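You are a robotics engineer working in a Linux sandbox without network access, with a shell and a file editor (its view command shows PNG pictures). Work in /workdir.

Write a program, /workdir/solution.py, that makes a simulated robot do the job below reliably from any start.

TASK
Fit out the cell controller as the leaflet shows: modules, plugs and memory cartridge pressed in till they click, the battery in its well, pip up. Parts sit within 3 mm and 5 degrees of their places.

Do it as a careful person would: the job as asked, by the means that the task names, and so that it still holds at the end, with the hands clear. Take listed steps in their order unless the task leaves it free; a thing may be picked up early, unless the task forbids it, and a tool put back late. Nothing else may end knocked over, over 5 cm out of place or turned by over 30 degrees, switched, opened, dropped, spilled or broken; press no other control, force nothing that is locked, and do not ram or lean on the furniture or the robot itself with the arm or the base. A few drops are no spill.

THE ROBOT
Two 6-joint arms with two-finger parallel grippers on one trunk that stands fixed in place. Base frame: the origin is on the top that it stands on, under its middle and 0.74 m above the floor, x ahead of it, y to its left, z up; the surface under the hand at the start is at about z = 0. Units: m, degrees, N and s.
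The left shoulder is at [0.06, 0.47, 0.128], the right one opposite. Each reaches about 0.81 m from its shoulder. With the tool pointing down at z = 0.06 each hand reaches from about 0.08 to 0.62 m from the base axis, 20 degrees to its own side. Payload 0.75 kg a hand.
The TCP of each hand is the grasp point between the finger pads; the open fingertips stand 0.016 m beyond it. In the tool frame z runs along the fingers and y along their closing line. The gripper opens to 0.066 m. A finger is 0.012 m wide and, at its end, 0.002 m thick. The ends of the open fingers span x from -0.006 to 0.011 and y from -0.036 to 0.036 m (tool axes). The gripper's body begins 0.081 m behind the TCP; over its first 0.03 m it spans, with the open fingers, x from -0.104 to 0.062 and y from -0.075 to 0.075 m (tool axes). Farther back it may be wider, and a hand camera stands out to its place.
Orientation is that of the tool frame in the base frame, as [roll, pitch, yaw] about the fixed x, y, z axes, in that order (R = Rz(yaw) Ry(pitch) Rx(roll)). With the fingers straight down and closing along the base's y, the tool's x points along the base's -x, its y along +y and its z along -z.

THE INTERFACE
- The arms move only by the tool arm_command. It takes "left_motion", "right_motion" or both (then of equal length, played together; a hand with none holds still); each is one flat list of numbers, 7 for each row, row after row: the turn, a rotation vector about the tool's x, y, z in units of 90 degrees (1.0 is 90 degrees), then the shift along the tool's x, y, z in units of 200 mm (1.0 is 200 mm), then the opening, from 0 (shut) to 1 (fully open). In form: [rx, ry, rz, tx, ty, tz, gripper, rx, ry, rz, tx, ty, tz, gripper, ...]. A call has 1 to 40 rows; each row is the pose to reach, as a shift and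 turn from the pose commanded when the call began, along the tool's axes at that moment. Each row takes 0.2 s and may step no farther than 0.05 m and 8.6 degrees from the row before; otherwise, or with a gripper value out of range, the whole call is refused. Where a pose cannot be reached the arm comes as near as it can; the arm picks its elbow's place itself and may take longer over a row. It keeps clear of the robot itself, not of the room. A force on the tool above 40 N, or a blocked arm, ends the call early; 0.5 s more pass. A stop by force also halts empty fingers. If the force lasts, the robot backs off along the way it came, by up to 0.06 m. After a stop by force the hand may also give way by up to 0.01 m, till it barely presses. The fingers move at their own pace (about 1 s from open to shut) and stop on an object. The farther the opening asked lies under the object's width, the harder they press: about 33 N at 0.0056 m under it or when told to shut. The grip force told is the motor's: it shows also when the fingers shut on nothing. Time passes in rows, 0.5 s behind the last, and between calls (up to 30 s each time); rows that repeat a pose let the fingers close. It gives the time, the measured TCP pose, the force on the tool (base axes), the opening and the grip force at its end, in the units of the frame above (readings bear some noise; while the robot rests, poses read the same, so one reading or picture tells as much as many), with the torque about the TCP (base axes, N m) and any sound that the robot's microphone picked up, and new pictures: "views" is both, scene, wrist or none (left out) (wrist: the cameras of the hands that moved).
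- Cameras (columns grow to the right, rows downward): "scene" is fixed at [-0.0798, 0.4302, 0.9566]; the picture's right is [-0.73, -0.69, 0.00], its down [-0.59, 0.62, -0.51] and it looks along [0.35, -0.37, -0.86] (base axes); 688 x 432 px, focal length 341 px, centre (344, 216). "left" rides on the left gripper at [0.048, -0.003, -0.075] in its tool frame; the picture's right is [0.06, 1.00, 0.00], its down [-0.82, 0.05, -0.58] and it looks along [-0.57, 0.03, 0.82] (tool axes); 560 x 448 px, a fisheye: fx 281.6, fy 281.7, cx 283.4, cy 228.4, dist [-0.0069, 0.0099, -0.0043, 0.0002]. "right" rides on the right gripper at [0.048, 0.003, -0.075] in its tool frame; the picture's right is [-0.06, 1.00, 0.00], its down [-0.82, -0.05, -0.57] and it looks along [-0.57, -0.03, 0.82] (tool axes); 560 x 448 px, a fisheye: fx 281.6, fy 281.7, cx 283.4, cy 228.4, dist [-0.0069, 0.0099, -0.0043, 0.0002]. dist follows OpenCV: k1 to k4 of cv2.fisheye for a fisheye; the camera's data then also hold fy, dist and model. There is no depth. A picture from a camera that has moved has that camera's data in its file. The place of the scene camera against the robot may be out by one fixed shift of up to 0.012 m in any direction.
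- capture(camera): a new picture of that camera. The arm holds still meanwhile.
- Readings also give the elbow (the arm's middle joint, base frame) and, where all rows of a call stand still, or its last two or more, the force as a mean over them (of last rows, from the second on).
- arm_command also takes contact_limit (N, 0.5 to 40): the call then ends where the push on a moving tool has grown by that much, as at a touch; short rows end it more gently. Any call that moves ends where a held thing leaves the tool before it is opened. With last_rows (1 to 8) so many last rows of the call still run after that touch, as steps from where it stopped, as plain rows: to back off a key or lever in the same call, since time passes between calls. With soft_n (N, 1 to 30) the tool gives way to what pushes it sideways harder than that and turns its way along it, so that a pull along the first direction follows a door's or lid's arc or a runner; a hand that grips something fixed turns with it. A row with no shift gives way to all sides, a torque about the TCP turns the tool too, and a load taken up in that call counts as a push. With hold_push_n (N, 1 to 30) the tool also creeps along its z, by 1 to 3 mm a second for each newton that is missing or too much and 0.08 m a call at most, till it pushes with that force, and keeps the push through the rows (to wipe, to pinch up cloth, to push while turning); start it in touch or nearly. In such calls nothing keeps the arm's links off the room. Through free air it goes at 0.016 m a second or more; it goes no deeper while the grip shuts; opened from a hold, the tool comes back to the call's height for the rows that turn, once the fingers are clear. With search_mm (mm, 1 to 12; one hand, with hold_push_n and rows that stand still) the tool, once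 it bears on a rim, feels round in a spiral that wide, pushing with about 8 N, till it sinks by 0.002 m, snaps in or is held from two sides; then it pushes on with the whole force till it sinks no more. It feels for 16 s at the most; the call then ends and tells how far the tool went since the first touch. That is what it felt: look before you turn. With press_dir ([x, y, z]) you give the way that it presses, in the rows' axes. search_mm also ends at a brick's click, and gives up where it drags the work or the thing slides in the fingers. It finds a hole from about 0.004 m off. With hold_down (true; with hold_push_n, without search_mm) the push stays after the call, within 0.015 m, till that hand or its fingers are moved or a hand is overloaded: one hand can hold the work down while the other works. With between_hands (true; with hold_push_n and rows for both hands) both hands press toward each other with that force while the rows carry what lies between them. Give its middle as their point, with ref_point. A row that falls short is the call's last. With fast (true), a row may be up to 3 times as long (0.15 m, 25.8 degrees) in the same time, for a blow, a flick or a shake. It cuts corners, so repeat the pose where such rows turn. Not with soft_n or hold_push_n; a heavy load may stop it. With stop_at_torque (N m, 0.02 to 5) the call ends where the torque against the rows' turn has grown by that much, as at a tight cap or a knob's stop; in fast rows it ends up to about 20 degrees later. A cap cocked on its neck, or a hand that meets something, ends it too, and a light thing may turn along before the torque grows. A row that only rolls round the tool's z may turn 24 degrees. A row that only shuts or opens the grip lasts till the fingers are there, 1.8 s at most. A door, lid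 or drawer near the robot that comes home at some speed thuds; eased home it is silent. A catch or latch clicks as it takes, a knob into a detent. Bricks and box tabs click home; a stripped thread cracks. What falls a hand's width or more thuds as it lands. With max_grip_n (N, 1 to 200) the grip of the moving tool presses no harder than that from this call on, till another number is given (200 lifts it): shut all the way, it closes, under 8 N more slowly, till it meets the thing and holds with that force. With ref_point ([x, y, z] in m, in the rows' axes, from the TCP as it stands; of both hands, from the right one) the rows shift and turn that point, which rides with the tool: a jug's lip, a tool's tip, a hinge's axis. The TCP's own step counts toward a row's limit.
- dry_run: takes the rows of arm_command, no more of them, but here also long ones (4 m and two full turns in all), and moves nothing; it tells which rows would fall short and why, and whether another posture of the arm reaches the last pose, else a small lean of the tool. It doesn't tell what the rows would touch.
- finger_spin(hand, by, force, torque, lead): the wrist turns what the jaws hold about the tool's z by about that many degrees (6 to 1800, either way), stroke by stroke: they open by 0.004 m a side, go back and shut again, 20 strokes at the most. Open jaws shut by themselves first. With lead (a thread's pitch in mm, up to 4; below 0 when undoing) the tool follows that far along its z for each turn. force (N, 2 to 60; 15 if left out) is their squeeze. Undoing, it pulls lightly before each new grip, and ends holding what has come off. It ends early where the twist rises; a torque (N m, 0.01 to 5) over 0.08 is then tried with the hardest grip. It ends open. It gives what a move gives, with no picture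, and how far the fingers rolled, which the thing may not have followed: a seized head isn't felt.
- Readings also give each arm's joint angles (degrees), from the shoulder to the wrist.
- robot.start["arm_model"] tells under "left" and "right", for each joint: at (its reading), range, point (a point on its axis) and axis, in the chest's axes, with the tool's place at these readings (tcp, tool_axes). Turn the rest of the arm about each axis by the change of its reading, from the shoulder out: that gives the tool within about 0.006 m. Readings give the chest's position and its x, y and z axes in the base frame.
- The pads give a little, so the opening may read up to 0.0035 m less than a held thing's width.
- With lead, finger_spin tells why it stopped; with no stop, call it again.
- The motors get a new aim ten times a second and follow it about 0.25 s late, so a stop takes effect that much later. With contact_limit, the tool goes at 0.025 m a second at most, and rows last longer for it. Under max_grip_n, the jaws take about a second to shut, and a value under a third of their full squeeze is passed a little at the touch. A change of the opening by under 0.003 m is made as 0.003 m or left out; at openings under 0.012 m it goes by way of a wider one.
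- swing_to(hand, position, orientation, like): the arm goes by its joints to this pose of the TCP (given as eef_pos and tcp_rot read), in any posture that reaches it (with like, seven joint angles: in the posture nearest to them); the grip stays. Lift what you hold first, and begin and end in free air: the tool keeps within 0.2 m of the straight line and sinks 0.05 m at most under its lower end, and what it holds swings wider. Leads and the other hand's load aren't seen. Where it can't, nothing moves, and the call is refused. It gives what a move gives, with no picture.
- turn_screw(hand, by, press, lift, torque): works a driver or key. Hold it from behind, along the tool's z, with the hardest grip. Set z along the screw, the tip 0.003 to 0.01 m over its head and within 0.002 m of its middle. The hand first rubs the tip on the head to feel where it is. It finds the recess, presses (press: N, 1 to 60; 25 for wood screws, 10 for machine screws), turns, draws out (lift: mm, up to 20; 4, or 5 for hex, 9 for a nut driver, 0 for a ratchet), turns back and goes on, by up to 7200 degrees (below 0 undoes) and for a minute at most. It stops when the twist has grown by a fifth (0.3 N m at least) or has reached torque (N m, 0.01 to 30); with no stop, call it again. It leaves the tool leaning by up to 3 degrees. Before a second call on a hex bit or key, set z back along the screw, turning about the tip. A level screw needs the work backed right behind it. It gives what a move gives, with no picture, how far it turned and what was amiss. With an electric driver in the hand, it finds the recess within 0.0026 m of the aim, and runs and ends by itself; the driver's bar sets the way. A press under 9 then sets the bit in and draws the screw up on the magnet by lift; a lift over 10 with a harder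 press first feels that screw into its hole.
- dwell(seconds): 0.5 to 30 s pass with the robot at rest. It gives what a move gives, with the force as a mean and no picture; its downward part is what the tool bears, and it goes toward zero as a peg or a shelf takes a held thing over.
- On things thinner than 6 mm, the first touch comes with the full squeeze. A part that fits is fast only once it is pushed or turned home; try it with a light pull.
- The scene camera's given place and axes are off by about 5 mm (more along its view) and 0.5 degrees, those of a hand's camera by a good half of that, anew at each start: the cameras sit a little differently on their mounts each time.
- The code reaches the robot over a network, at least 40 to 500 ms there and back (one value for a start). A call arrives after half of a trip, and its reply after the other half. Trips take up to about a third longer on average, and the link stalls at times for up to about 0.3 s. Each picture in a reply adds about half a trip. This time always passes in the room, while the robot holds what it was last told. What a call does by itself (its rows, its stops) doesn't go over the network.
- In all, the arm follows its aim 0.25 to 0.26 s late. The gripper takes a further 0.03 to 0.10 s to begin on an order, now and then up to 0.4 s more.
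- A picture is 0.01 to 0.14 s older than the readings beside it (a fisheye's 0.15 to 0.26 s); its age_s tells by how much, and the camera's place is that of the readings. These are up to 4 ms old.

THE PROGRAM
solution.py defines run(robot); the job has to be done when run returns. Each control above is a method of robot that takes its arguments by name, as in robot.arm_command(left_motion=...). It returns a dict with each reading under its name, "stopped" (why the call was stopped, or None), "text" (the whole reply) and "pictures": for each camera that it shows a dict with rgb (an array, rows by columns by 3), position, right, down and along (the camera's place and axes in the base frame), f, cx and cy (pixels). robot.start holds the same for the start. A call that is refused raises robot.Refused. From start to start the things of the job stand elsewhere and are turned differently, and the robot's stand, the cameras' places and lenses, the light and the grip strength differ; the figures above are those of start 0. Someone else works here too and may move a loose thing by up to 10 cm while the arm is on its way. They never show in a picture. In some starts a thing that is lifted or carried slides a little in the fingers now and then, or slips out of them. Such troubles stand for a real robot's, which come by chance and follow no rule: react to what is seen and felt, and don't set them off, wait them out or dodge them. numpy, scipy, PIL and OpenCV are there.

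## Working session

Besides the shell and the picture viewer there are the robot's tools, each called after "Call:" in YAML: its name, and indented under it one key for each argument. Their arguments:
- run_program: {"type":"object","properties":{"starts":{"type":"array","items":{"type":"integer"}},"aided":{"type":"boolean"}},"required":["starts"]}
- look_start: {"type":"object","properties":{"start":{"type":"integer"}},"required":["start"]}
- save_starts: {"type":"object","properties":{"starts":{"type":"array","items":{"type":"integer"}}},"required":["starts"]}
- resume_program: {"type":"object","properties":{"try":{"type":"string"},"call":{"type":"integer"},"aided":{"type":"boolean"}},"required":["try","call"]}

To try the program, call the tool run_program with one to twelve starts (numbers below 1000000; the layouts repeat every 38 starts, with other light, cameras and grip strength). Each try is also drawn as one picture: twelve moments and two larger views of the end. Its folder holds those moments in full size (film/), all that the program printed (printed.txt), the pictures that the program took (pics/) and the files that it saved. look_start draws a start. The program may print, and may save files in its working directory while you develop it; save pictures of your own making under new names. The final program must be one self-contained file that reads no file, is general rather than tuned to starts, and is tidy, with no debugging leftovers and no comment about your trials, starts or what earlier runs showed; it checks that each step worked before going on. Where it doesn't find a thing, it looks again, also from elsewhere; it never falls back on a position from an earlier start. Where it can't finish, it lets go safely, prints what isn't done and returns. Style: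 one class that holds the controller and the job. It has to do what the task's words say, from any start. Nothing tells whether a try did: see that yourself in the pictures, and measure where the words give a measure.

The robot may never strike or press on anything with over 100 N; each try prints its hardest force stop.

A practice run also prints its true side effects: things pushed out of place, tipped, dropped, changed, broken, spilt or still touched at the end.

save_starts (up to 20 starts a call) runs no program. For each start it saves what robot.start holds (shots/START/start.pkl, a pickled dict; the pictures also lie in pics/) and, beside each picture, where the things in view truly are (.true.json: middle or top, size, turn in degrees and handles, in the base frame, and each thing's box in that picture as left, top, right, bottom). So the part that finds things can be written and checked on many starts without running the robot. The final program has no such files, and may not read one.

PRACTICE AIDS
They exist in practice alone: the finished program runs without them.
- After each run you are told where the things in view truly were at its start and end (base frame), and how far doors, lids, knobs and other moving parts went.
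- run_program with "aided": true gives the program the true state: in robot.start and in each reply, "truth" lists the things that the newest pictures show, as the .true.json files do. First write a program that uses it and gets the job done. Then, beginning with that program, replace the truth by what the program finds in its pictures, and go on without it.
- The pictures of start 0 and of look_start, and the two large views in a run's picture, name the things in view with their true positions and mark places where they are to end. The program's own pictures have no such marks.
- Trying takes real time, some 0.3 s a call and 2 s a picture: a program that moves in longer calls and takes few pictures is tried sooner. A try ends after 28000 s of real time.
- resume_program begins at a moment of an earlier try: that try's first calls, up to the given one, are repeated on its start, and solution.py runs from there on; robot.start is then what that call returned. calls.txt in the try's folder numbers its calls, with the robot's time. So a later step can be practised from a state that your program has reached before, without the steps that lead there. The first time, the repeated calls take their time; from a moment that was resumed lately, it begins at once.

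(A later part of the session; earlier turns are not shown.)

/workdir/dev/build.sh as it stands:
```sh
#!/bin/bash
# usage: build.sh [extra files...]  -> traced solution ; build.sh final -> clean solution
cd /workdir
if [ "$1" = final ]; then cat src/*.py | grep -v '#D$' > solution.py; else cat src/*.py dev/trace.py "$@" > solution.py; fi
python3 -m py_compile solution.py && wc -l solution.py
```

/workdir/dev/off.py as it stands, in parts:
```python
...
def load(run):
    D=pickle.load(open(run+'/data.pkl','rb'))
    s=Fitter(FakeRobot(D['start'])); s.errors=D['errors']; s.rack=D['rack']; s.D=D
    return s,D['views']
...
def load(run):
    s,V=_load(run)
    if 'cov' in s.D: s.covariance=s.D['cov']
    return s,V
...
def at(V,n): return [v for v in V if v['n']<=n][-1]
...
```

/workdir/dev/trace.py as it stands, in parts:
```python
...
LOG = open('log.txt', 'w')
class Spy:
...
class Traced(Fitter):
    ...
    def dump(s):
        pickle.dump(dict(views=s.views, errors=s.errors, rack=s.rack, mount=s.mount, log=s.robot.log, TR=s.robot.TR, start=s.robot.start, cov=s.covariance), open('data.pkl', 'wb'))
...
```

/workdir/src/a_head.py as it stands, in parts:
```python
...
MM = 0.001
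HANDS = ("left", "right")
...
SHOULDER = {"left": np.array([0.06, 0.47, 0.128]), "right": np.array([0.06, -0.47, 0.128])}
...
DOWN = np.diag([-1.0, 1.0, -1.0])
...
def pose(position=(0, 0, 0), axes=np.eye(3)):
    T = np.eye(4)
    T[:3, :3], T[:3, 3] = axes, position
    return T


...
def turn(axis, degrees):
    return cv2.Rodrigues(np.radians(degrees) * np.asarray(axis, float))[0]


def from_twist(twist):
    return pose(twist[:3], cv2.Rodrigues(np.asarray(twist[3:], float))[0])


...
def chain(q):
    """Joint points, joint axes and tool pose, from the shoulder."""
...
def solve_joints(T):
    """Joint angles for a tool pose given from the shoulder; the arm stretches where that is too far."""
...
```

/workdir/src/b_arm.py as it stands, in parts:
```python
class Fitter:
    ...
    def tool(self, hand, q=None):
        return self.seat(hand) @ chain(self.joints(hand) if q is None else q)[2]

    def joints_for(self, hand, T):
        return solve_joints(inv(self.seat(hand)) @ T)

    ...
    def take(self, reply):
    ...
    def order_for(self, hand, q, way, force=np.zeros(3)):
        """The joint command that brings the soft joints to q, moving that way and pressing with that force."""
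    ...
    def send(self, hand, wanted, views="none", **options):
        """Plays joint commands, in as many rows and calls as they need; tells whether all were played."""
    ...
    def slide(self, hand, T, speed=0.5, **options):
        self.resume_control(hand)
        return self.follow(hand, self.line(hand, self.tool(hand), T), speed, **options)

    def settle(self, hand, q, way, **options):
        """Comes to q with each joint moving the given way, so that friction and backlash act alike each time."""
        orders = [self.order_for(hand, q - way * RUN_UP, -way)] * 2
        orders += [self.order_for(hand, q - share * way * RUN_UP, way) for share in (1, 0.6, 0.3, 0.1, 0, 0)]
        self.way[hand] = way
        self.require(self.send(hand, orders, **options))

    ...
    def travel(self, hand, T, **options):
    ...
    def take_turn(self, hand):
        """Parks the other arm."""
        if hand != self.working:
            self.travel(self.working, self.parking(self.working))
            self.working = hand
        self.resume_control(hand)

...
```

View /workdir/tmp/m.png

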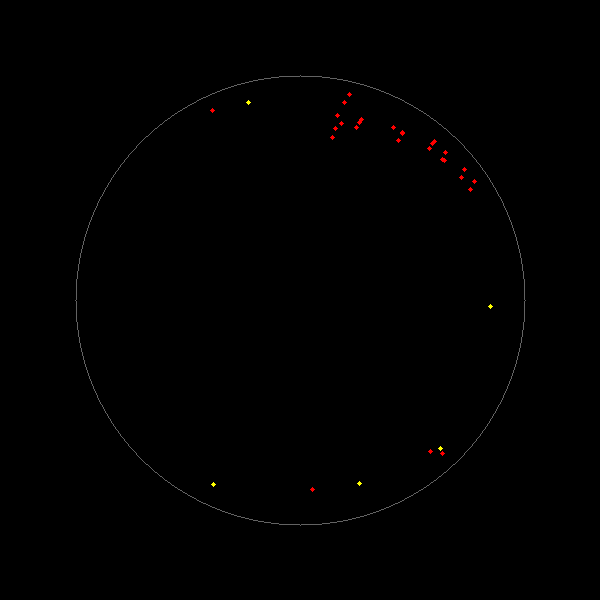

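```bash
cd /workdir && cat > dev/t9.py <<'E'
exec(open('dev/off.py').read())
import re
# reconstruct commands from rows for settle calls; compare with readings
def tp(rep,h): return pose(rep[h+'_eef_pos'],Rotation.from_euler('xyz',rep[h+'_tcp_rot'],degrees=True).as_matrix())
r=sys.argv[1]
D=pickle.load(open('runs/'+r+'/data.pkl','rb'))
cmd={h:tp(D['start'],h) for h in HANDS}; prev=None
V={v['n']:v for v in D['views']}
a,b=int(sys.argv[2]),int(sys.argv[3])
for i,(name,kw,rep) in enumerate(D['log']):
    if name=='swing_to': cmd[kw['hand']]=pose(kw['position'],Rotation.from_euler('xyz',kw['orientation'],degrees=True).as_matrix())
    if name!='arm_command': continue
    h='left' if 'left_motion' in kw else 'right'
    rows=np.reshape(kw[h+'_motion'],(-1,7)); w=rows[-1]
    cmd[h]=cmd[h]@from_twist(np.r_[w[3:6]*.2,w[:3]*np.pi/2])
    if a<=i+1<=b:
        qc=solve_joints(pose(-SHOULDER[h])@cmd[h]); qr=solve_joints(pose(-SHOULDER[h])@tp(rep,h))
        v=V.get(i+1); t=v['truth'].get(v['load']) if v and v['load'] else None
        print(i+1,len(rows),h[0],np.round(qr,2),'lag',np.round(qc-qr,2),np.round(np.array(t['centre'])*1000-np.array(rep[h+'_eef_pos'])*1000,1) if t else '')
E
python3 dev/t9.py 015_start1 69 77; python3 dev/t9.py 015_start1 108 116;  grep -n "miss\|sunk\|DONE\|TROUBLE" runs/015_start1/log.txt | sed -n 18,200p | cut -d: -f2 | cut -c1-100
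```

```text
69 32 l [ -61.27   33.82   60.7    -0.69   88.22 -151.96] lag [-0.26 -0.71 -0.76  0.03  0.06 -0.1 ] [ -6.1  -9.2 -16. ]
70 8 l [ -61.31   35.19   67.57    0.1    80.01 -152.26] lag [-0.24 -0.53 -0.01  0.08 -0.38 -0.  ] 
71 8 l [ -61.49   35.48   67.86   -0.02   79.38 -152.01] lag [ 0.2  -0.67  0.03  0.21 -0.23 -0.25] [ -6.   -9.2 -16. ]
72 8 l [ -61.34   35.16   68.05   -0.21   79.39 -152.03] lag [ 0.08 -0.56 -0.35  0.25 -0.03 -0.24] [ -6.3 -10.  -15.9]
73 8 l [ -61.43   35.03   67.9    -0.12   79.4  -151.92] lag [ 0.07 -0.38 -0.46  0.19  0.01 -0.32] [ -6.3 -10.1 -15.8]
74 8 l [ -61.46   35.05   67.79   -0.22   79.32 -152.03] lag [ 0.04 -0.28 -0.42  0.33  0.14 -0.29] [ -6.1  -9.1 -15.2]
75 8 l [ -61.51   35.4    67.67   -0.08   79.57 -152.22] lag [ 0.06 -0.51 -0.3   0.28  0.02 -0.17] [ -5.8  -9.7 -15.7]
76 11 l [ -61.49   35.68   68.55   -0.04   78.28 -152.21] lag [ 0.04 -0.28 -0.16  0.24 -0.23 -0.19] 
77 2 l [ -61.47   35.63   68.93   -0.08   77.85 -152.17] lag [ 0.02 -0.   -0.14  0.28 -0.44 -0.23] 
108 21 l [ -63.67   46.84   37.34   -0.3    98.19 -154.13] lag [-0.16 -2.46 -0.35 -0.03 -0.07 -0.33] [ -6.9  -8.8 -15.7]
109 7 l [ -63.84   47.12   45.8     0.12   90.12 -154.47] lag [-0.17 -0.75  0.41 -0.06 -0.77 -0.11] 
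110 8 l [ -63.88   46.83   47.35   -0.1    88.64 -154.5 ] lag [ 0.13 -0.41 -0.66  0.16  0.18 -0.08] [ -6.4  -9.  -15.5]
111 8 l [ -63.86   47.04   46.15   -0.25   89.49 -154.08] lag [ 0.15 -0.62 -0.19  0.19 -0.07 -0.3 ] [ -6.7  -9.6 -15.7]
112 8 l [ -63.78   47.13   46.42   -0.14   89.62 -154.41] lag [ 0.11 -0.81 -0.15  0.15 -0.33 -0.31] [ -7.   -8.5 -16.5]
113 8 l [ -63.78   46.88   46.4    -0.18   89.36 -154.5 ] lag [ 0.07 -0.64 -0.25  0.14 -0.16 -0.15] [ -6.4  -9.3 -16. ]
114 8 l [ -63.86   46.59   46.83   -0.13   89.08 -154.28] lag [ 0.07 -0.4  -0.5   0.2   0.   -0.32] [ -6.7  -9.4 -15.5]
115 11 l [ -63.84   46.75   48.41   -0.13   87.34 -154.35] lag [ 0.05 -0.29 -0.22  0.2  -0.39 -0.25] 
116 2 l [ -63.8    46.62   48.91   -0.17   86.88 -154.31] lag [ 0.01 -0.05 -0.15  0.24 -0.61 -0.3 ] 
152 TROUBLE input module it faces the other way
169 miss [-0.23 -0.01 49.6 ] [ 0.03  2.49  5.89 -0.01 -8.64 -0.23]
171 miss [-0.19 -2.22 -1.35] [ 0.06  0.22 -0.63  0.11  0.33  0.24]
172 miss [-0.852  0.321 -0.838] [-0.15 -0.28  0.28  0.07 -0.32 -0.11]
173 miss [0.201 0.127 0.198] [ 0.06  0.16 -0.22 -0.1   0.3   0.17]
174 sunk 2.7 [-0.7, -1.2, 9.5]
187 DONE input module err [-0.6 -5.   0.2] tilt 0/0 t=438
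206 miss [-0.57 -0.05 51.54] [-0.03  2.88  6.    0.06 -9.26 -0.4 ]
208 miss [ 0.71 -1.92 -0.8 ] [ 0.19  0.13 -0.36  0.06  0.2   0.13]
209 miss [-0.17  1.02 -0.1 ] [-0.12 -0.16  0.22  0.06 -0.09 -0.17]
210 miss [-0.83  -0.161 -0.465] [ 0.07  0.01 -0.11 -0.29  0.02  0.29]
211 miss [ 0.446 -0.85  -0.006] [ 0.08  0.09 -0.14  0.06  0.06 -0.05]
212 miss [ 0.479  0.358 -0.098] [-0.08 -0.02  0.01  0.2   0.12 -0.04]
213 sunk 2.4 [1.3, 1.3, 8.4]
225 DONE output module err [-1.2 -5.   0.2] tilt 0/0 t=522
255 miss [-0.52  0.62 50.6 ] [-0.06  3.28  5.59  0.02 -8.96  0.03]
257 miss [ 0.58 -1.15 -1.76] [ 0.13 -0.19 -0.1   0.05  0.08  0.2 ]
258 miss [-0.176  0.41  -0.072] [-0.03  0.06 -0.1  -0.04  0.18 -0.02]
259 miss [-1.27 -0.21 -0.59] [ 0.02 -0.07 -0.02 -0.27 -0.16  0.24]
260 miss [ 0.949 -0.139  0.353] [ 0.16  0.06 -0.02 -0.08  0.1   0.06]
261 miss [ 0.146 -0.389  0.562] [-0.18  0.08  0.    0.42 -0.09 -0.46]
262 sunk 2.6 [-0.6, -0.3, 9.8]
275 DONE analogue module err [-1.7 -6.   0.2] tilt 0/0 t=641
283 TROUBLE safety module stopped in row 6 (right hand)
307 miss [-1.87 -0.69 51.09] [-0.    4.28  4.72 -0.15 -8.68 -0.26]
309 miss [ 0.29 -0.   -2.65] [ 0.11 -0.36 -0.06 -0.15  0.28  0.57]
310 miss [ 0.28 -1.21  1.35] [-0.1   0.25 -0.07  0.43 -0.17 -0.43]
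311 miss [-0.556  0.372  0.093] [ 0.09  0.21 -0.28 -0.34  0.34  0.29]
312 miss [-0.802  0.83  -0.555] [-0.28  0.03 -0.16  0.19  0.28 -0.52]
313 miss [ 0.796 -0.226 -0.014] [ 0.28 -0.2   0.28 -0.28 -0.29  0.47]
314 miss [ 0.474 -0.466  0.43 ] [-0.    0.03  0.05  0.18 -0.11  0.04]
315 sunk 2.4 [-0.1, -1.9, 9.0]
326 DONE safety module err [-2.3 -5.   0.2] tilt 0/0 t=754
347 miss [-2.2   1.43 14.89] [-0.07  1.63  0.25 -0.5  -0.6  -0.19]
349 miss [-0.56 -0.81 -2.15] [-0.02  0.07 -0.54  0.02  0.43 -0.02]
350 miss [ 0.347 -0.898 -0.504] [ 0.03 -0.13  0.11  0.13 -0.27  0.07]
351 miss [-0.076  0.375 -0.231] [ 0.06  0.25 -0.45 -0.18  0.6   0.16]
352 sunk 3.4 [0.1, 1.7, 3.1]
357 DONE backup battery err [ 0.2 -6.7 -5. ] tilt 0/0 t=836
397 miss [ 1.65  0.48 14.14] [ 0.12  0.74  1.44 -0.7  -1.75  0.23]
399 miss [ 1.23  0.19 -0.83] [ 0.03  0.04 -0.23 -0.37  0.36  0.06]
400 miss [ 0.302  0.822 -0.816] [-0.05  0.11 -0.35 -0.05  0.24  0.36]
401 miss [-0.578  0.235 -0.894] [ 0.04 -0.1   0.    0.01 -0.1  -0.1 ]
402 miss [-0.21 -0.72  1.45] [-0.01 -0.09  0.44  0.16 -0.36 -0.15]
403 miss [ 0.41  -0.253  0.626] [ 0.03 -0.09  0.27 -0.13 -0.2   0.17]
404 sunk 2.2 [1.6, -4.4, 10.5]
417 DONE orange supply plug err [ 1.  -4.8  0.2] tilt 0/0 t=972
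437 miss [ 0.5  -1.62 20.84] [-0.37  2.36 -0.35  0.94  0.32 -0.27]
439 miss [ 1.31  0.75 -4.54] [ 0.1  -2.39  3.51 -0.62 -3.1   0.44]
441 miss [ 0.638 -0.183 -0.039] [-0.07  0.29 -0.54  0.04  0.61 -0.25]
442 miss [ 0.791 -0.529 -0.545] [-0.08  0.01 -0.13  0.07  0.34 -0.16]
443 miss [ 0.95 -0.2   1.05] [-0.05  0.07  0.06 -0.08  0.06  0.14]
444 miss [-0.8  -0.64 -1.24] [ 0.13 -0.05 -0.15 -0.05  0.23  0.11]
445 miss [-1.05  0.46 -0.77] [ 0.11 -0.07 -0.01 -0.07 -0.19 -0.05]
446 miss [-0.372  0.466  0.709] [-0.02  0.42 -0.62  0.08  0.41  0.21]
447 sunk 1.1 [1.2, -2.9, 9.7]
448 miss [ 1.28  0.88 -1.42] [-0.05 -0.62  0.87 -0.28 -0.82 -0.25]
450 miss [-0.15  0.6  -4.91] [-0.07 -0.13 -0.7   0.15  0.61  0.28]
452 miss [ 1.9  -0.2  -0.89] [-0.08 -0.44  0.64 -0.22 -0.32 -0.  ]
453 miss [-0.39  0.76 -2.21] [-0.12 -0.05 -0.34  0.3   0.15 -0.05]
454 miss [0.23 1.14 1.32] [-0.05  0.48 -0.63 -0.07  0.31 -0.19]
455 miss [ 0.35 -0.84  1.83] [ 0.07 -0.11  0.55 -0.16 -0.32 -0.05]
456 miss [-1.12 -0.72 -1.21] [ 0.13 -0.09 -0.06  0.01  0.13  0.19]
457 miss [-0.02  0.61 -2.57] [ 0.06 -0.31  0.08 -0.21 -0.15  0.08]
458 sunk 2.7 [5.7, -10.7, 10.2]
472 DONE memory cartridge err [ 0.6 -6.4  0.2] tilt 0/1 t=1090
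542 miss [ 0.7  -1.19 14.5 ] [-0.18  0.6   1.94  0.71 -2.89 -0.14]
544 miss [-0.75  -0.827 -0.232] [-0.07  0.06 -0.14  0.08 -0.1  -0.15]
545 miss [ 0.208  0.731 -0.926] [ 0.07  0.03 -0.24 -0.19  0.51  0.05]
546 miss [-0.45 -1.62 -0.86] [-0.06 -0.01 -0.15  0.25 -0.2  -0.11]
547 miss [-0.072  0.331  0.423] [ 0.04  0.24 -0.3  -0.13  0.42  0.13]
548 sunk 1.5 [0.7, -0.5, 7.7]
549 miss [-0.35 -0.41  2.45] [-0.14  0.38 -0.11  0.28 -0.07 -0.19]
551 miss [-0.87 -0.7  -3.38] [-0.09 -0.01 -0.65  0.07  0.63 -0.03]
552 miss [0.36 0.09 2.15] [ 0.14  0.15  0.19 -0.21 -0.23  0.2 ]
553 miss [-0.55 -0.13 -1.21] [-0.09 -0.31  0.26  0.08 -0.37 -0.02]
554 miss [ 0.127 -0.911 -0.468] [ 0.05  0.11 -0.27  0.04  0.16  0.05]
555 miss [-0.136  0.417  0.94 ] [-0.17  0.22 -0.16  0.27  0.24 -0.39]
556 sunk 1.1 [0.6, 0.3, 10.2]
557 miss [-0.64  0.26  1.71] [ 0.03  0.32 -0.16 -0.25  0.12  0.12]
559 miss [ 0.01 -1.1  -2.27] [-0.11  0.06 -0.54  0.37  0.48 -0.19]
560 miss [-0.315 -0.035  0.135] [-0.04 -0.03  0.08  0.01 -0.14  0.03]
561 sunk 2.2 [2.5, 3.8, 11.5]
575 DONE blue terminal plug err [-0.7 -4.9  0.2] tilt 0/0 t=1321
609 miss [ 0.14 -2.33 13.9 ] [-0.23  0.77  1.62  0.85 -2.9  -0.79]
611 miss [-1.65 -0.07 -1.61] [-0.13  0.28 -0.74 -0.12  0.75 -0.07]
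612 miss [ 0.51 -1.3  -0.59] [ 0.23 -0.05 -0.05 -0.15 -0.13  0.19]
613 miss [0.292 0.666 0.266] [-0.05  0.04 -0.01  0.07  0.19 -0.13]
614 miss [-0.09   0.065 -0.055] [-0.12  0.13 -0.2   0.2   0.26  0.07]
615 sunk 2.2 [1.9, 3.8, 11.7]
629 DONE red terminal plug err [-1.3 -4.9  0.2] tilt 0/0 t=1456
639 TROUBLE green terminal plug no grip is free
647 TROUBLE green terminal plug no grip is free
655 TROUBLE green terminal plug no grip is free
663 TROUBLE green terminal plug no grip is free
671 TROUBLE green terminal plug no grip is free
679 TROUBLE green terminal plug no grip is free
687 TROUBLE green terminal plug no grip is free
695 TROUBLE green terminal plug no grip is free
703 TROUBLE green terminal plug no grip is free
```

```bash
cd /workdir && cat > dev/t10.py <<'E'
exec(open('dev/off.py').read())
D=pickle.load(open('runs/015_start1/data.pkl','rb'))
v=at(D['views'],73); print(v['truth']['power module']); print(D['log'][72][2]['text'][:1500]); print({k:x for k,x in v.items() if k in('age_s',)})
E
python3 dev/t10.py; cat dev/e8run.py dev/e9run.py | head -70
```

```text
{'name': 'power module', 'centre': [0.295, 0.016, 0.057], 'size': [0.044, 0.052, 0.058], 'yaw': -90.0, 'tilt': 0, 'foot_top_z': [0.028, 0.086]}
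t: 184.3
left_eef_pos: [0.3013, 0.0261, 0.0728]
left_tcp_rot: [178.8, 2.0, -89.5]
left_force: [0.2, -0.9, 1.9]
left_torque: [0.22, 0.21, 0.0]
left_grip_width: 0.0514
left_gripper_force: 32.6
left_joint angles: [61.4, 35.0, 0.0, 68.0, 0.2, 79.3, 151.9]
left_elbow: [0.1662, 0.2759, 0.3398]
right_eef_pos: [0.2601, -0.4679, 0.2558]
right_tcp_rot: [-179.0, 3.1, -178.1]
right_force: [-0.1, 0.8, 1.2]
right_torque: [-0.01, 0.04, -0.04]
right_grip_width: 0.0659
right_gripper_force: 0.1
right_joint angles: [1.6, -31.8, 0.0, 114.0, -1.0, 94.8, -0.5]
right_elbow: [-0.0471, -0.473, 0.4141]
left joints allow a turn about the tool's z of: [320.0, -20.0]
chest position: [-0.0, 0.0, 0.128]
chest axes: [[1.0, 0.0, 0.0], [0.0, 1.0, 0.0], [0.0, 0.0, 1.0]]
{'age_s': 0.245}
def run(robot):
    s = Fitter(Spy(robot)); r = s.random.uniform; out = []
    try:
        for h in HANDS: s.resume_control(h)
        for h in HANDS:
            T = s.tool(h); T[0, 3] = 0.25; T[2, 3] = 0.27
            s.slide(h, T, 1.0)
        for h in HANDS: s.travel(h, s.parking(h))
        h = 'right' if robot.start['right_eef_pos'][0] > 0.3395 and robot.start['right_eef_pos'][0] < 0.3402 else 'left'
        obs = s.obstacles(h)
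        while len(out) < 600:
            c = SHOULDER[h] if r() < .6 else np.zeros(3)
            p = c * (1, 1, 0) + turn(Z, r(-180, 180))[:, 0] * r(0.06, 0.24) + r(0.025, 0.12) * Z
            T = pose(p, turn(Z, r(-180, 180)) @ DOWN @ turn(Y, s.random.choice([0, 0, 35, -55, 20, -20])))
            q = s.joints_for(h, T)
            if p[0] < -0.05 or not s.within_reach(h, q): continue
            c = s.clearance(h, q, obs)
            if c < -0.012: continue
            path = s.route(h, s.joints(h), q, obs)
            if path is None: continue
            path = path[np.linspace(0, len(path) - 1, 13).astype(int)[1:]]
            back = inv(chain(s.command[h])[2]); rows = []
            for qq in path:
                tw = to_twist(back @ chain(qq)[2]); rows += [*tw[3:] / (np.pi / 2), *tw[:3] / 0.2, 1.0]
            try: rep = s.robot.dry_run(**{h + '_motion': [float(x) for x in rows]})
            except Exception as e: rep = {'text': 'REFUSED ' + str(e)}
            out.append((h, q, c, {k: v for k, v in rep.items() if k != 'pictures'}))
    except Exception:
        say(traceback.format_exc()); print('exception')
    pickle.dump(out, open('dry.pkl', 'wb'))
def run(robot):
    s = Exp(Spy(robot)); r = s.random.uniform
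    try:
        s.setup()
        for n in list(PARTS):
            s.part = n
            if 'module' not in n and SEATS[n][0] + ' module' not in s.fitted: continue
            try:
                s.inspect(n)
                for k in range(5):
                    t = time.process_time()
                    g = [x for x in sorted(s.fitting_grips(n, s.where[n]), key=lambda x: -x[0])[:3] if s.takeable(x[1], n, x[2])]
                    if g:
                        say('FIT', n, g[0][1])
                        s.pick(g[0][1], n, g[0][2]); s.insert(g[0][1]); break
                    hand, tool, goal = s.plan_move(n)
                    say('plan', n, hand, 'tilt %.0f' % np.degrees(np.arcsin(tool[2, 0])), s.where[n][:2, 3], goal[:3, 3], round(goal[2, 2]), 'cpu %.1f' % (time.process_time() - t))
                    s.pick(hand, n, tool)
                    s.set_down(hand, goal)
            except Trouble as e:
                say('TROUBLE', n, e); print(n, e)
                if any(s.held.values()): break
    except Exception:
        say(traceback.format_exc()); print('exception')
    finally:
        s.dump()
```

```bash
cd /workdir && cat > dev/t11run.py <<'E'

def run(robot):
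    s = Traced(Spy(robot))
    def show(tag, h, q0):
        T = chain(s.reading[h])[2]; T0 = chain(q0)[2]
        print(tag, 'rd', np.round(s.reading[h] - q0, 2), 'lag', np.round(s.command[h] - s.reading[h], 2), 'tip', np.round((T[:3, 3] - T0[:3, 3]) * 1000, 1), file=LOG, flush=True)
    for h in HANDS: s.slide(h, pose((0.22, s.tool(h)[1, 3], 0.27), s.tool(h)[:3, :3]), 1.0)
    for h, p, yaw in (('left', (0.3, 0.02, 0.13), 90), ('right', (0.17, -0.08, 0.13), 90)):
        s.take_turn(h)
        T = pose(p, turn(Z, yaw) @ DOWN)
        s.travel(h, T)
        q0 = s.joints_for(h, T); way = np.sign(s.joints_for(h, pose(-0.01 * Z) @ T) - q0); print(h, q0, way, file=LOG)
        at = lambda z: s.joints_for(h, pose(z * MM * Z) @ T)
        for k in range(5):
            s.settle(h, q0, way); show('settle', h, q0)
        w = way * (0, 1, 1, 0, 1, 0)
        for n in (5, 15):
            for k in range(5):
                s.send(h, [s.order_for(h, at(z), -w) for z in (2, 4, 4)] + [s.order_for(h, at(z), w) for z in np.r_[np.linspace(4, 0, n), 0]]); show('slow%d' % n, h, q0)
        for z in np.arange(1, 13) * -0.6:
            s.send(h, [s.order_for(h, at(z + d), w) for d in (0.3, 0)]); show('step %.1f' % z, h, at(z))
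        q1 = s.reading[h].copy()
        for j in (4, 3, 0):
            for d in [1] * 6 + [-1] * 9 + [1] * 7:
                s.send(h, [s.command[h] + (0.1 if j else 0.04) * d * np.eye(6)[j]]); show('j%d %+d' % (j + 1, d), h, q1)
E
dev/build.sh dev/t11run.py
```

```text
1566 solution.py
```

Call:
run_program:
  starts: [1]
  aided: true

```text
start 1: the program ran to its end; ended at 274 s after 194 calls; force stops 0; side effects: none; picture: runs/018_start1/film.png
truly, at the start (base frame, m): backup battery middle [0.118, 0.17, 0.013], turned -84.0 degrees; power module middle [0.35, 0.156, 0.022], turned -74.0 degrees; processor module middle [0.43, 0.332, 0.022], turned -140.0 degrees; input module middle [0.284, 0.252, 0.013], turned 108.0 degrees; output module middle [0.287, -0.261, 0.013], turned 150.0 degrees; analogue module middle [0.407, -0.375, 0.013], turned 20.0 degrees; safety module middle [0.401, -0.189, 0.013], turned 74.0 degrees; blue terminal plug middle [0.393, -0.273, 0.007], turned 173.0 degrees; red terminal plug middle [0.253, 0.133, 0.007], turned 151.0 degrees; green terminal plug middle [0.124, -0.351, 0.007], turned -166.0 degrees; yellow terminal plug middle [0.329, -0.464, 0.007], turned -9.0 degrees; orange supply plug middle [0.358, 0.282, 0.007], turned 57.0 degrees; memory cartridge middle [0.183, 0.244, 0.006], turned 109.0 degrees; leaflet middle [0.569, -0.033, 0.133], turned -92.0 degrees
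truly, at the end (base frame, m): backup battery middle [0.118, 0.17, 0.013], turned -84.0 degrees; power module middle [0.35, 0.156, 0.022], turned -74.0 degrees; processor module middle [0.43, 0.332, 0.022], turned -140.0 degrees; input module middle [0.284, 0.252, 0.013], turned 108.0 degrees; output module middle [0.287, -0.261, 0.013], turned 150.0 degrees; analogue module middle [0.407, -0.375, 0.013], turned 20.0 degrees; safety module middle [0.401, -0.189, 0.013], turned 74.0 degrees; blue terminal plug middle [0.393, -0.273, 0.007], turned 173.0 degrees; red terminal plug middle [0.253, 0.133, 0.007], turned 151.0 degrees; green terminal plug middle [0.124, -0.351, 0.007], turned -166.0 degrees; yellow terminal plug middle [0.329, -0.464, 0.007], turned -9.0 degrees; orange supply plug middle [0.358, 0.282, 0.007], turned 57.0 degrees; memory cartridge middle [0.183, 0.244, 0.006], turned 109.0 degrees; leaflet middle [0.569, -0.033, 0.133], turned -92.0 degrees
```

```bash
cd /workdir && head -95 runs/018_start1/log.txt | sed 's/  */ /g'
```

```text
left [ -61.93 32.31 61.52 0. 86.17 -151.93] [ 0. 1. 1. 0. -1. 0.]
settle rd [-0. -0.09 0.44 0.09 -0.4 0.09] lag [ 0. -0.25 -0.43 -0.09 0.11 -0.09] tip [ 0.1 0.4 -1.5]
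settle rd [-0.02 -0.21 0.6 -0.05 -0.48 0.18] lag [ 0.02 -0.14 -0.59 0.05 0.19 -0.18] tip [-0.6 0.4 -1.3]
settle rd [ 0.01 0.03 0.24 0.05 -0.18 0.21] lag [-0.01 -0.37 -0.24 -0.05 -0.11 -0.21] tip [ 0.1 0.4 -1.5]
settle rd [-0.01 0.09 0.22 0.05 -0.22 0.18] lag [ 0.01 -0.43 -0.21 -0.05 -0.07 -0.18] tip [ 0. 0.1 -1.9]
settle rd [-0.01 0.15 0.08 0.09 -0.28 0.08] lag [ 0.01 -0.5 -0.08 -0.09 -0.01 -0.08] tip [ 0.5 -0.5 -1.8]
slow5 rd [-0.03 0.02 0.26 0.09 -0.11 0.07] lag [ 0.03 -0.37 -0.26 -0.09 -0.18 -0.07] tip [-0.2 0.6 -1.6]
slow5 rd [-0.04 0.25 -0.17 0.09 0.1 0.05] lag [ 0.04 -0.59 0.18 -0.09 -0.39 -0.05] tip [ 0.1 -0.3 -1.3]
slow5 rd [-0.01 0.22 0.01 0.05 0.08 0.08] lag [ 0.01 -0.56 -0. -0.05 -0.37 -0.08] tip [-0.1 0.3 -2. ]
slow5 rd [-0.02 -0.01 0.12 -0. -0.11 0.18] lag [ 0.02 -0.33 -0.12 0. -0.18 -0.18] tip [-0.2 0. -0.5]
slow5 rd [-0. 0.08 0.18 -0. -0.27 0.2 ] lag [ 0. -0.43 -0.18 0. -0.02 -0.2 ] tip [ 0.1 -0.2 -1.7]
slow15 rd [-0.02 0.15 0.14 0.09 -0.12 -0.12] lag [ 0.02 -0.5 -0.14 -0.09 -0.17 0.12] tip [ 0.1 0.2 -2.1]
slow15 rd [-0.03 0.06 0.8 0.05 -0.77 -0.14] lag [ 0.03 -0.4 -0.79 -0.05 0.48 0.14] tip [-0.3 0.3 -4.7]
slow15 rd [-0. 0.18 0.08 0.05 0.05 -0.11] lag [ 0. -0.52 -0.07 -0.05 -0.34 0.11] tip [-0.1 0.5 -2. ]
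slow15 rd [-0.01 0.03 0.33 0.05 -0.27 -0.12] lag [ 0.01 -0.38 -0.32 -0.05 -0.02 0.12] tip [-0.1 0.3 -2. ]
slow15 rd [-0. 0.18 0.11 0.05 0.02 -0.11] lag [ 0. -0.52 -0.11 -0.05 -0.31 0.11] tip [-0.1 0.5 -2.2]
step -0.6 rd [-0. 0.18 0.04 0.05 0.09 -0.11] lag [ 0. -0.52 -0.04 -0.05 -0.38 0.11] tip [-0.1 0.5 -1.8]
step -1.2 rd [ 0. 0.22 0.07 0.05 0.03 -0.1 ] lag [-0. -0.56 -0.06 -0.05 -0.32 0.1 ] tip [ 0. 0.4 -2.3]
step -1.8 rd [-0.05 0.25 0.04 0.14 -0.02 -0.16] lag [ 0.05 -0.59 -0.04 -0.14 -0.27 0.16] tip [ 0. 0.1 -2.4]
step -2.4 rd [-0.02 0.28 -0.09 0.05 0.12 -0.12] lag [ 0.02 -0.62 0.1 -0.05 -0.41 0.12] tip [ 0. 0.1 -2. ]
step -3.0 rd [-0. 0.23 -0.05 0.05 0.13 -0.11] lag [ 0. -0.57 0.06 -0.05 -0.42 0.11] tip [ 0. 0.3 -1.8]
step -3.6 rd [-0.01 0.28 -0.21 0.05 0.24 -0.11] lag [ 0.01 -0.62 0.21 -0.05 -0.53 0.11] tip [ 0.1 0.1 -1.4]
step -4.2 rd [-0.05 0.23 -0.04 0.09 -0.01 -0.15] lag [ 0.05 -0.57 0.05 -0.09 -0.28 0.15] tip [ 0. -0.2 -1.8]
step -4.8 rd [-0.06 0.27 -0.18 0.14 0.17 -0.17] lag [ 0.06 -0.62 0.18 -0.14 -0.46 0.17] tip [ 0. -0.1 -1.5]
step -5.4 rd [-0.05 0.28 -0.21 0.14 0.2 -0.16] lag [ 0.05 -0.63 0.22 -0.14 -0.49 0.16] tip [ 0.1 -0.1 -1.4]
step -6.0 rd [-0.01 0.32 -0.1 0.05 0.1 -0.12] lag [ 0.01 -0.66 0.11 -0.05 -0.39 0.12] tip [ 0.1 0. -2.3]
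step -6.6 rd [-0.04 0.34 -0.21 0.14 0.14 -0.15] lag [ 0.04 -0.68 0.22 -0.14 -0.43 0.15] tip [ 0.3 -0.2 -1.9]
step -7.2 rd [-0.06 0.23 -0.03 0.14 0.06 -0.17] lag [ 0.06 -0.57 0.03 -0.14 -0.35 0.17] tip [-0.1 0.1 -1.9]
j5 +1 rd [-0.01 -0. 0.07 -0. -0.06 -0.01] lag [ 0.07 -0.57 -0.03 -0.14 -0.19 0.18] tip [-0.1 -0. -0.3]
j5 +1 rd [ 0.02 0.08 0.41 -0.04 -0.13 0.02] lag [ 0.04 -0.65 -0.38 -0.1 -0.03 0.15] tip [-0.5 1.1 -2.8]
j5 +1 rd [ 0.02 0.05 0.49 -0.04 -0.18 0.02] lag [ 0.04 -0.62 -0.46 -0.1 0.13 0.15] tip [-0.6 1.2 -3. ]
j5 +1 rd [ 0.02 0.03 0.56 -0.04 -0.23 0.02] lag [ 0.04 -0.6 -0.53 -0.1 0.28 0.15] tip [-0.6 1.3 -3.2]
j5 +1 rd [ 0.01 0.08 0.52 -0.16 0.16 0.02] lag [ 0.05 -0.66 -0.48 0.02 -0.02 0.16] tip [-1.7 2.1 -3.4]
j5 +1 rd [ 0.01 0.08 0.52 -0.16 0.16 0.02] lag [ 0.05 -0.66 -0.48 0.02 0.08 0.16] tip [-1.7 2.1 -3.4]
j5 -1 rd [ 0.02 0.14 0.42 -0.2 0.34 0.04] lag [ 0.04 -0.71 -0.38 0.06 -0.19 0.14] tip [-1.8 2.3 -3.4]
j5 -1 rd [ 0.02 0.16 0.37 -0.2 0.37 0.03] lag [ 0.04 -0.73 -0.33 0.06 -0.33 0.14] tip [-1.8 2.2 -3.3]
j5 -1 rd [ 0.01 0.08 0.52 -0.21 -0.15 0.03] lag [ 0.05 -0.65 -0.49 0.07 0.09 0.14] tip [-1.3 1.1 -3.4]
j5 -1 rd [ 0.02 0.06 0.57 -0.21 -0.18 0.04] lag [ 0.04 -0.63 -0.54 0.07 0.03 0.14] tip [-1.3 1.2 -3.5]
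j5 -1 rd [ 0.01 0.08 0.54 -0.21 -0.16 0.03] lag [ 0.05 -0.65 -0.5 0.07 -0.09 0.14] tip [-1.3 1.1 -3.5]
j5 -1 rd [ 0.02 0.09 0.53 -0.21 -0.17 0.04] lag [ 0.04 -0.67 -0.5 0.07 -0.18 0.13] tip [-1.2 1.1 -3.6]
j5 -1 rd [ 0.02 0.21 0.25 -0.21 -0.01 0.03] lag [ 0.04 -0.78 -0.22 0.07 -0.44 0.14] tip [-1. 0.6 -3.2]
j5 -1 rd [ 0.01 0.21 0.31 -0.22 -0.52 0.03] lag [ 0.05 -0.78 -0.28 0.08 -0.04 0.15] tip [-0.4 -0.8 -3.5]
j5 -1 rd [ 0.01 0.19 0.36 -0.22 -0.55 0.03] lag [ 0.05 -0.76 -0.33 0.08 -0.1 0.14] tip [-0.4 -0.7 -3.6]
j5 +1 rd [ 0.01 0.19 0.38 -0.22 -0.57 0.03] lag [ 0.05 -0.77 -0.35 0.08 0.01 0.14] tip [-0.4 -0.7 -3.7]
j5 +1 rd [ 0.02 0.12 0.58 -0.18 -0.61 0.04] lag [ 0.04 -0.69 -0.55 0.04 0.16 0.14] tip [-0.5 -0. -4.1]
j5 +1 rd [ 0.05 0.14 0.82 -0.27 -0.82 0.08] lag [ 0. -0.71 -0.78 0.12 0.46 0.09] tip [-0.6 0.2 -5.5]
j5 +1 rd [ 0.03 0.2 0.69 -0.04 -0.53 0.03] lag [ 0.03 -0.78 -0.66 -0.1 0.28 0.14] tip [-0.3 0.9 -5.4]
j5 +1 rd [ 0.03 0.17 0.73 -0.04 -0.54 0.03] lag [ 0.03 -0.74 -0.7 -0.1 0.39 0.14] tip [-0.4 1. -5.3]
j5 +1 rd [ 0.03 0.17 0.73 -0.04 -0.54 0.03] lag [ 0.03 -0.74 -0.7 -0.1 0.49 0.14] tip [-0.4 1. -5.3]
j5 +1 rd [ 0.03 0.17 0.74 -0.04 -0.56 0.03] lag [ 0.03 -0.74 -0.71 -0.1 0.6 0.14] tip [-0.4 1. -5.4]
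j4 +1 rd [ 0.02 0.14 0.8 -0.04 -0.58 0.02] lag [ 0.04 -0.71 -0.77 -0. 0.63 0.15] tip [-0.5 1.1 -5.4]
j4 +1 rd [ 0.06 0.16 0.79 0.06 -0.41 0.05] lag [ 0. -0.73 -0.76 0. 0.46 0.12] tip [-0.2 1.9 -5.5]
j4 +1 rd [ 0.05 0.12 0.85 0.06 -0.44 0.04] lag [ 0.01 -0.7 -0.82 0.1 0.48 0.13] tip [-0.3 2. -5.5]
j4 +1 rd [ 0.04 0.17 0.75 0.11 -0.29 0.03] lag [ 0.02 -0.74 -0.71 0.15 0.34 0.15] tip [-0.3 2.1 -5.4]
j4 +1 rd [ 0.04 0.17 0.75 0.11 -0.29 0.03] lag [ 0.02 -0.74 -0.71 0.25 0.34 0.15] tip [-0.3 2.1 -5.4]
j4 +1 rd [ 0.04 0.17 0.73 0.11 -0.28 0.03] lag [ 0.02 -0.74 -0.7 0.35 0.32 0.15] tip [-0.3 2.1 -5.3]
j4 -1 rd [ 0.04 0.17 0.73 0.11 -0.28 0.03] lag [ 0.02 -0.74 -0.7 0.25 0.32 0.15] tip [-0.3 2.1 -5.3]
j4 -1 rd [ 0.05 0.18 0.71 0.11 -0.27 0.04] lag [ 0.01 -0.75 -0.68 0.15 0.32 0.14] tip [-0.2 2.1 -5.3]
j4 -1 rd [ 0.04 0.17 0.72 0.11 -0.26 0.03] lag [ 0.02 -0.74 -0.68 0.05 0.31 0.15] tip [-0.3 2.1 -5.2]
j4 -1 rd [0.03 0.24 0.56 0.16 0.14 0.01] lag [ 0.03 -0.81 -0.52 -0.1 -0.09 0.16] tip [-0.6 2.8 -5. ]
j4 -1 rd [0.04 0.19 0.63 0.11 0.03 0.03] lag [ 0.02 -0.76 -0.6 -0.15 0.02 0.15] tip [-0.6 2.7 -4.9]
j4 -1 rd [0.04 0.22 0.56 0.11 0.07 0.03] lag [ 0.01 -0.79 -0.53 -0.25 -0.02 0.14] tip [-0.5 2.6 -4.8]
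j4 -1 rd [0.04 0.23 0.51 0.11 0.1 0.03] lag [ 0.02 -0.81 -0.48 -0.35 -0.06 0.15] tip [-0.5 2.5 -4.7]
j4 -1 rd [-0. 0.18 0.54 -0.34 0.14 0.03] lag [ 0.06 -0.75 -0.51 -0. -0.09 0.15] tip [-2.3 1.8 -4.4]
j4 -1 rd [-0.01 0.2 0.49 -0.34 0.17 0.02] lag [ 0.07 -0.77 -0.46 -0.1 -0.12 0.15] tip [-2.3 1.7 -4.3]
j4 +1 rd [-0.01 0.2 0.49 -0.34 0.17 0.02] lag [ 0.07 -0.77 -0.46 -0. -0.12 0.15] tip [-2.3 1.7 -4.3]
j4 +1 rd [-0.01 0.22 0.44 -0.34 0.2 0.01] lag [ 0.07 -0.79 -0.41 0.1 -0.15 0.16] tip [-2.3 1.6 -4.2]
j4 +1 rd [ 0.02 0.23 0.42 -0.34 0.21 0.05] lag [ 0.04 -0.8 -0.39 0.2 -0.16 0.12] tip [-2. 1.7 -4.2]
j4 +1 rd [ 0.01 0.27 0.4 -0.07 0.04 0.11] lag [ 0.05 -0.85 -0.37 0.03 0. 0.06] tip [-1. 1.5 -4.5]
j4 +1 rd [ 0.01 0.27 0.4 -0.07 0.04 0.11] lag [ 0.05 -0.85 -0.37 0.13 0. 0.06] tip [-1. 1.5 -4.5]
j4 +1 rd [0.02 0.16 0.57 0.06 0.02 0.11] lag [ 0.04 -0.73 -0.54 0.09 0.02 0.07] tip [-0.8 2.3 -4.4]
j4 +1 rd [-0. 0.23 0.45 0.11 0.16 0.08] lag [ 0.06 -0.81 -0.42 0.15 -0.11 0.09] tip [-0.8 2.3 -4.4]
j1 +1 rd [0.02 0.26 0.31 0.07 0.41 0.11] lag [ 0.08 -0.83 -0.28 0.19 -0.36 0.06] tip [-0.9 2.6 -3.9]
j1 +1 rd [0.02 0.36 0.12 0.07 0.5 0.11] lag [ 0.12 -0.94 -0.08 0.19 -0.46 0.06] tip [-0.7 2.2 -3.8]
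j1 +1 rd [0.02 0.36 0.12 0.07 0.5 0.11] lag [ 0.16 -0.94 -0.08 0.19 -0.46 0.06] tip [-0.7 2.2 -3.8]
j1 +1 rd [-0.01 0.34 0.16 0.16 0.44 0.08] lag [ 0.23 -0.91 -0.13 0.1 -0.39 0.1 ] tip [-0.6 2.2 -3.8]
j1 +1 rd [0.04 0.34 0.16 0.16 0.44 0.13] lag [ 0.21 -0.91 -0.12 0.1 -0.39 0.05] tip [-0.2 2.4 -3.8]
j1 +1 rd [0.08 0.35 0.14 0.16 0.45 0.16] lag [ 0.22 -0.92 -0.1 0.1 -0.4 0.01] tip [ 0.1 2.5 -3.8]
j1 -1 rd [0.08 0.35 0.15 0.16 0.43 0.16] lag [ 0.18 -0.93 -0.12 0.1 -0.38 0.01] tip [ 0.1 2.5 -3.9]
j1 -1 rd [0.08 0.38 0.08 0.16 0.47 0.17] lag [ 0.14 -0.96 -0.05 0.1 -0.42 0.01] tip [ 0.2 2.4 -3.8]
j1 -1 rd [0.09 0.39 0.06 0.16 0.48 0.18] lag [ 0.09 -0.97 -0.03 0.1 -0.43 -0. ] tip [ 0.3 2.4 -3.8]
j1 -1 rd [0.09 0.39 0.06 0.16 0.48 0.18] lag [ 0.05 -0.97 -0.03 0.1 -0.43 -0. ] tip [ 0.3 2.4 -3.8]
j1 -1 rd [0.11 0.38 0.08 0.16 0.47 0.19] lag [-0.01 -0.96 -0.05 0.1 -0.42 -0.02] tip [ 0.4 2.5 -3.8]
j1 -1 rd [0.11 0.39 0.09 0.16 0.45 0.19] lag [-0.05 -0.96 -0.06 0.1 -0.41 -0.02] tip [ 0.4 2.5 -3.9]
j1 -1 rd [0.11 0.39 0.09 0.16 0.45 0.19] lag [-0.09 -0.96 -0.06 0.1 -0.41 -0.02] tip [ 0.4 2.5 -3.9]
j1 -1 rd [0.11 0.39 0.09 0.16 0.45 0.19] lag [-0.13 -0.96 -0.06 0.1 -0.41 -0.02] tip [ 0.4 2.5 -3.9]
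j1 -1 rd [0.1 0.41 0.06 0.16 0.47 0.09] lag [-0.17 -0.98 -0.02 0.1 -0.42 0.09] tip [ 0.4 2.4 -3.9]
j1 +1 rd [0.1 0.41 0.06 0.16 0.47 0.09] lag [-0.13 -0.98 -0.02 0.1 -0.42 0.09] tip [ 0.4 2.4 -3.9]
j1 +1 rd [0.1 0.43 0.02 0.16 0.48 0.18] lag [-0.08 -1. 0.01 0.1 -0.44 -0.01] tip [ 0.4 2.3 -3.9]
j1 +1 rd [0.1 0.43 0.02 0.16 0.48 0.18] lag [-0.04 -1. 0.01 0.1 -0.44 -0.01] tip [ 0.4 2.3 -3.9]
j1 +1 rd [0.1 0.43 0.04 0.16 0.47 0.18] lag [ 0. -1. -0. 0.1 -0.42 -0.01] tip [ 0.4 2.3 -4. ]
j1 +1 rd [0.1 0.43 0.05 0.16 0.45 0.18] lag [ 0.04 -1.01 -0.02 0.1 -0.4 -0.01] tip [ 0.4 2.3 -4.1]
j1 +1 rd [0.1 0.42 0.1 0.16 0.42 0.19] lag [ 0.08 -0.99 -0.07 0.1 -0.37 -0.01] tip [ 0.4 2.4 -4.2]
j1 +1 rd [0.1 0.42 0.12 0.16 0.4 0.19] lag [ 0.12 -0.99 -0.08 0.1 -0.35 -0.01] tip [ 0.4 2.4 -4.3]
right [ 74.25 11.14 94.55 0. 74.31 -15.75] [ 0. 1. 1. 0. -1. -1.]
```

```bash
cd /workdir && ls runs/018_start1; sed -n 20,60p runs/018_start1/calls.txt | cut -c1-260
```

```text
calls.txt
film
film.png
log.txt
pics
printed.txt
solution.py
20 57.4 s arm_command
21 62.0 s arm_command
22 63.2 s arm_command
23 64.3 s arm_command
24 65.5 s arm_command
25 66.6 s arm_command
26 67.8 s arm_command
27 68.9 s arm_command
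28 70.1 s arm_command
29 71.2 s arm_command
30 72.4 s arm_command
31 73.6 s arm_command
32 74.7 s arm_command
33 75.9 s arm_command
34 76.8 s arm_command
35 77.8 s arm_command
36 78.7 s arm_command
37 79.7 s arm_command
38 80.7 s arm_command
39 81.6 s arm_command
40 82.6 s arm_command
41 83.5 s arm_command
42 84.5 s arm_command
43 85.4 s arm_command
44 86.4 s arm_command
45 87.3 s arm_command
46 88.3 s arm_command
47 89.2 s arm_command
48 90.2 s arm_command
49 91.2 s arm_command
50 92.1 s arm_command
51 93.1 s arm_command
52 94.1 s arm_command
53 95.1 s arm_command
54 96.0 s arm_command
55 97.0 s arm_command
56 97.9 s arm_command
57 98.9 s arm_command
58 99.8 s arm_command
59 100.8 s arm_command
60 101.8 s arm_command
```

```bash
cd /workdir && cat > dev/t12run.py <<'E'

def run(robot):
    s = Traced(Spy(robot))
    def show(tag, h, q0):
        pts, ax, T = chain(s.reading[h]); T0 = chain(q0)[2]
        F, M = np.array(s.reply[h + '_force']), np.array(s.reply[h + '_torque'])
        tau = -((np.cross(T[:3, 3] - pts, F) + M) * ax).sum(1)
        print(tag, 'rd', np.round(s.reading[h] - q0, 2), 'lag', np.round(s.command[h] - s.reading[h], 2), 'tip', np.round((T[:3, 3] - T0[:3, 3]) * 1000, 1), 'tau', np.round(tau, 2), file=LOG, flush=True)
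    for h in HANDS: s.slide(h, pose((0.22, s.tool(h)[1, 3], 0.27), s.tool(h)[:3, :3]), 1.0)
    h, p, yaw = 'left', (0.3, 0.02, 0.13), 90
    s.take_turn(h)
    T = pose(p, turn(Z, yaw) @ DOWN)
    s.travel(h, T)
    q0 = s.joints_for(h, T); way = np.sign(s.joints_for(h, pose(-0.01 * Z) @ T) - q0); print(h, q0, way, file=LOG)
    at = lambda z: s.joints_for(h, pose(z * MM * Z) @ T)
    w = way * (0, 1, 1, 0, 1, 0)
    s.send(h, [s.order_for(h, at(z), -w) for z in (2, 4, 4)] + [s.order_for(h, at(z), w) for z in np.r_[np.linspace(4, 0, 8), 0]]); show('slow', h, q0)
    for k in range(6): s.take(s.robot.dwell(seconds=0.5 if k < 4 else 5)); show('dwell', h, q0)
    for k in range(10): s.take(s.robot.arm_command(left_motion=[0, 0, 0, 0, 0, 0, 1.0])); show('zero', h, q0)
    for k in range(10): s.take(s.robot.arm_command(left_motion=[0, 0, 0, 0, 0, (-1) ** k * 0.00005, 1.0])); show('tiny', h, q0)
    for k in range(6): s.take(s.robot.arm_command(left_motion=[0, 0, 0, 0, 0, (-1) ** k * 0.00005, 1.0] * 10)); show('tiny10', h, q0)
    for k in range(6): s.take(s.robot.dwell(seconds=0.5 if k < 4 else 5)); show('dwell', h, q0)
    for d in [1] * 8 + [-1] * 12:
        s.send(h, [s.command[h] + 0.1 * d * np.eye(6)[4]]); show('j5 %+d' % d, h, q0)
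    s.dump()
E
dev/build.sh dev/t12run.py
```

```text
1566 solution.py
```

Call:
run_program:
  starts: [1]
  aided: true

```text
start 1: the program ran to its end; ended at 106 s after 65 calls; force stops 0; side effects: none; picture: runs/019_start1/film.png
truly, at the start (base frame, m): backup battery middle [0.118, 0.17, 0.013], turned -84.0 degrees; power module middle [0.35, 0.156, 0.022], turned -74.0 degrees; processor module middle [0.43, 0.332, 0.022], turned -140.0 degrees; input module middle [0.284, 0.252, 0.013], turned 108.0 degrees; output module middle [0.287, -0.261, 0.013], turned 150.0 degrees; analogue module middle [0.407, -0.375, 0.013], turned 20.0 degrees; safety module middle [0.401, -0.189, 0.013], turned 74.0 degrees; blue terminal plug middle [0.393, -0.273, 0.007], turned 173.0 degrees; red terminal plug middle [0.253, 0.133, 0.007], turned 151.0 degrees; green terminal plug middle [0.124, -0.351, 0.007], turned -166.0 degrees; yellow terminal plug middle [0.329, -0.464, 0.007], turned -9.0 degrees; orange supply plug middle [0.358, 0.282, 0.007], turned 57.0 degrees; memory cartridge middle [0.183, 0.244, 0.006], turned 109.0 degrees; leaflet middle [0.569, -0.033, 0.133], turned -92.0 degrees
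truly, at the end (base frame, m): backup battery middle [0.118, 0.17, 0.013], turned -84.0 degrees; power module middle [0.35, 0.156, 0.022], turned -74.0 degrees; processor module middle [0.43, 0.332, 0.022], turned -140.0 degrees; input module middle [0.284, 0.252, 0.013], turned 108.0 degrees; output module middle [0.287, -0.261, 0.013], turned 150.0 degrees; analogue module middle [0.407, -0.375, 0.013], turned 20.0 degrees; safety module middle [0.401, -0.189, 0.013], turned 74.0 degrees; blue terminal plug middle [0.393, -0.273, 0.007], turned 173.0 degrees; red terminal plug middle [0.253, 0.133, 0.007], turned 151.0 degrees; green terminal plug middle [0.124, -0.351, 0.007], turned -166.0 degrees; yellow terminal plug middle [0.329, -0.464, 0.007], turned -9.0 degrees; orange supply plug middle [0.358, 0.282, 0.007], turned 57.0 degrees; memory cartridge middle [0.183, 0.244, 0.006], turned 109.0 degrees; leaflet middle [0.569, -0.033, 0.133], turned -92.0 degrees
```

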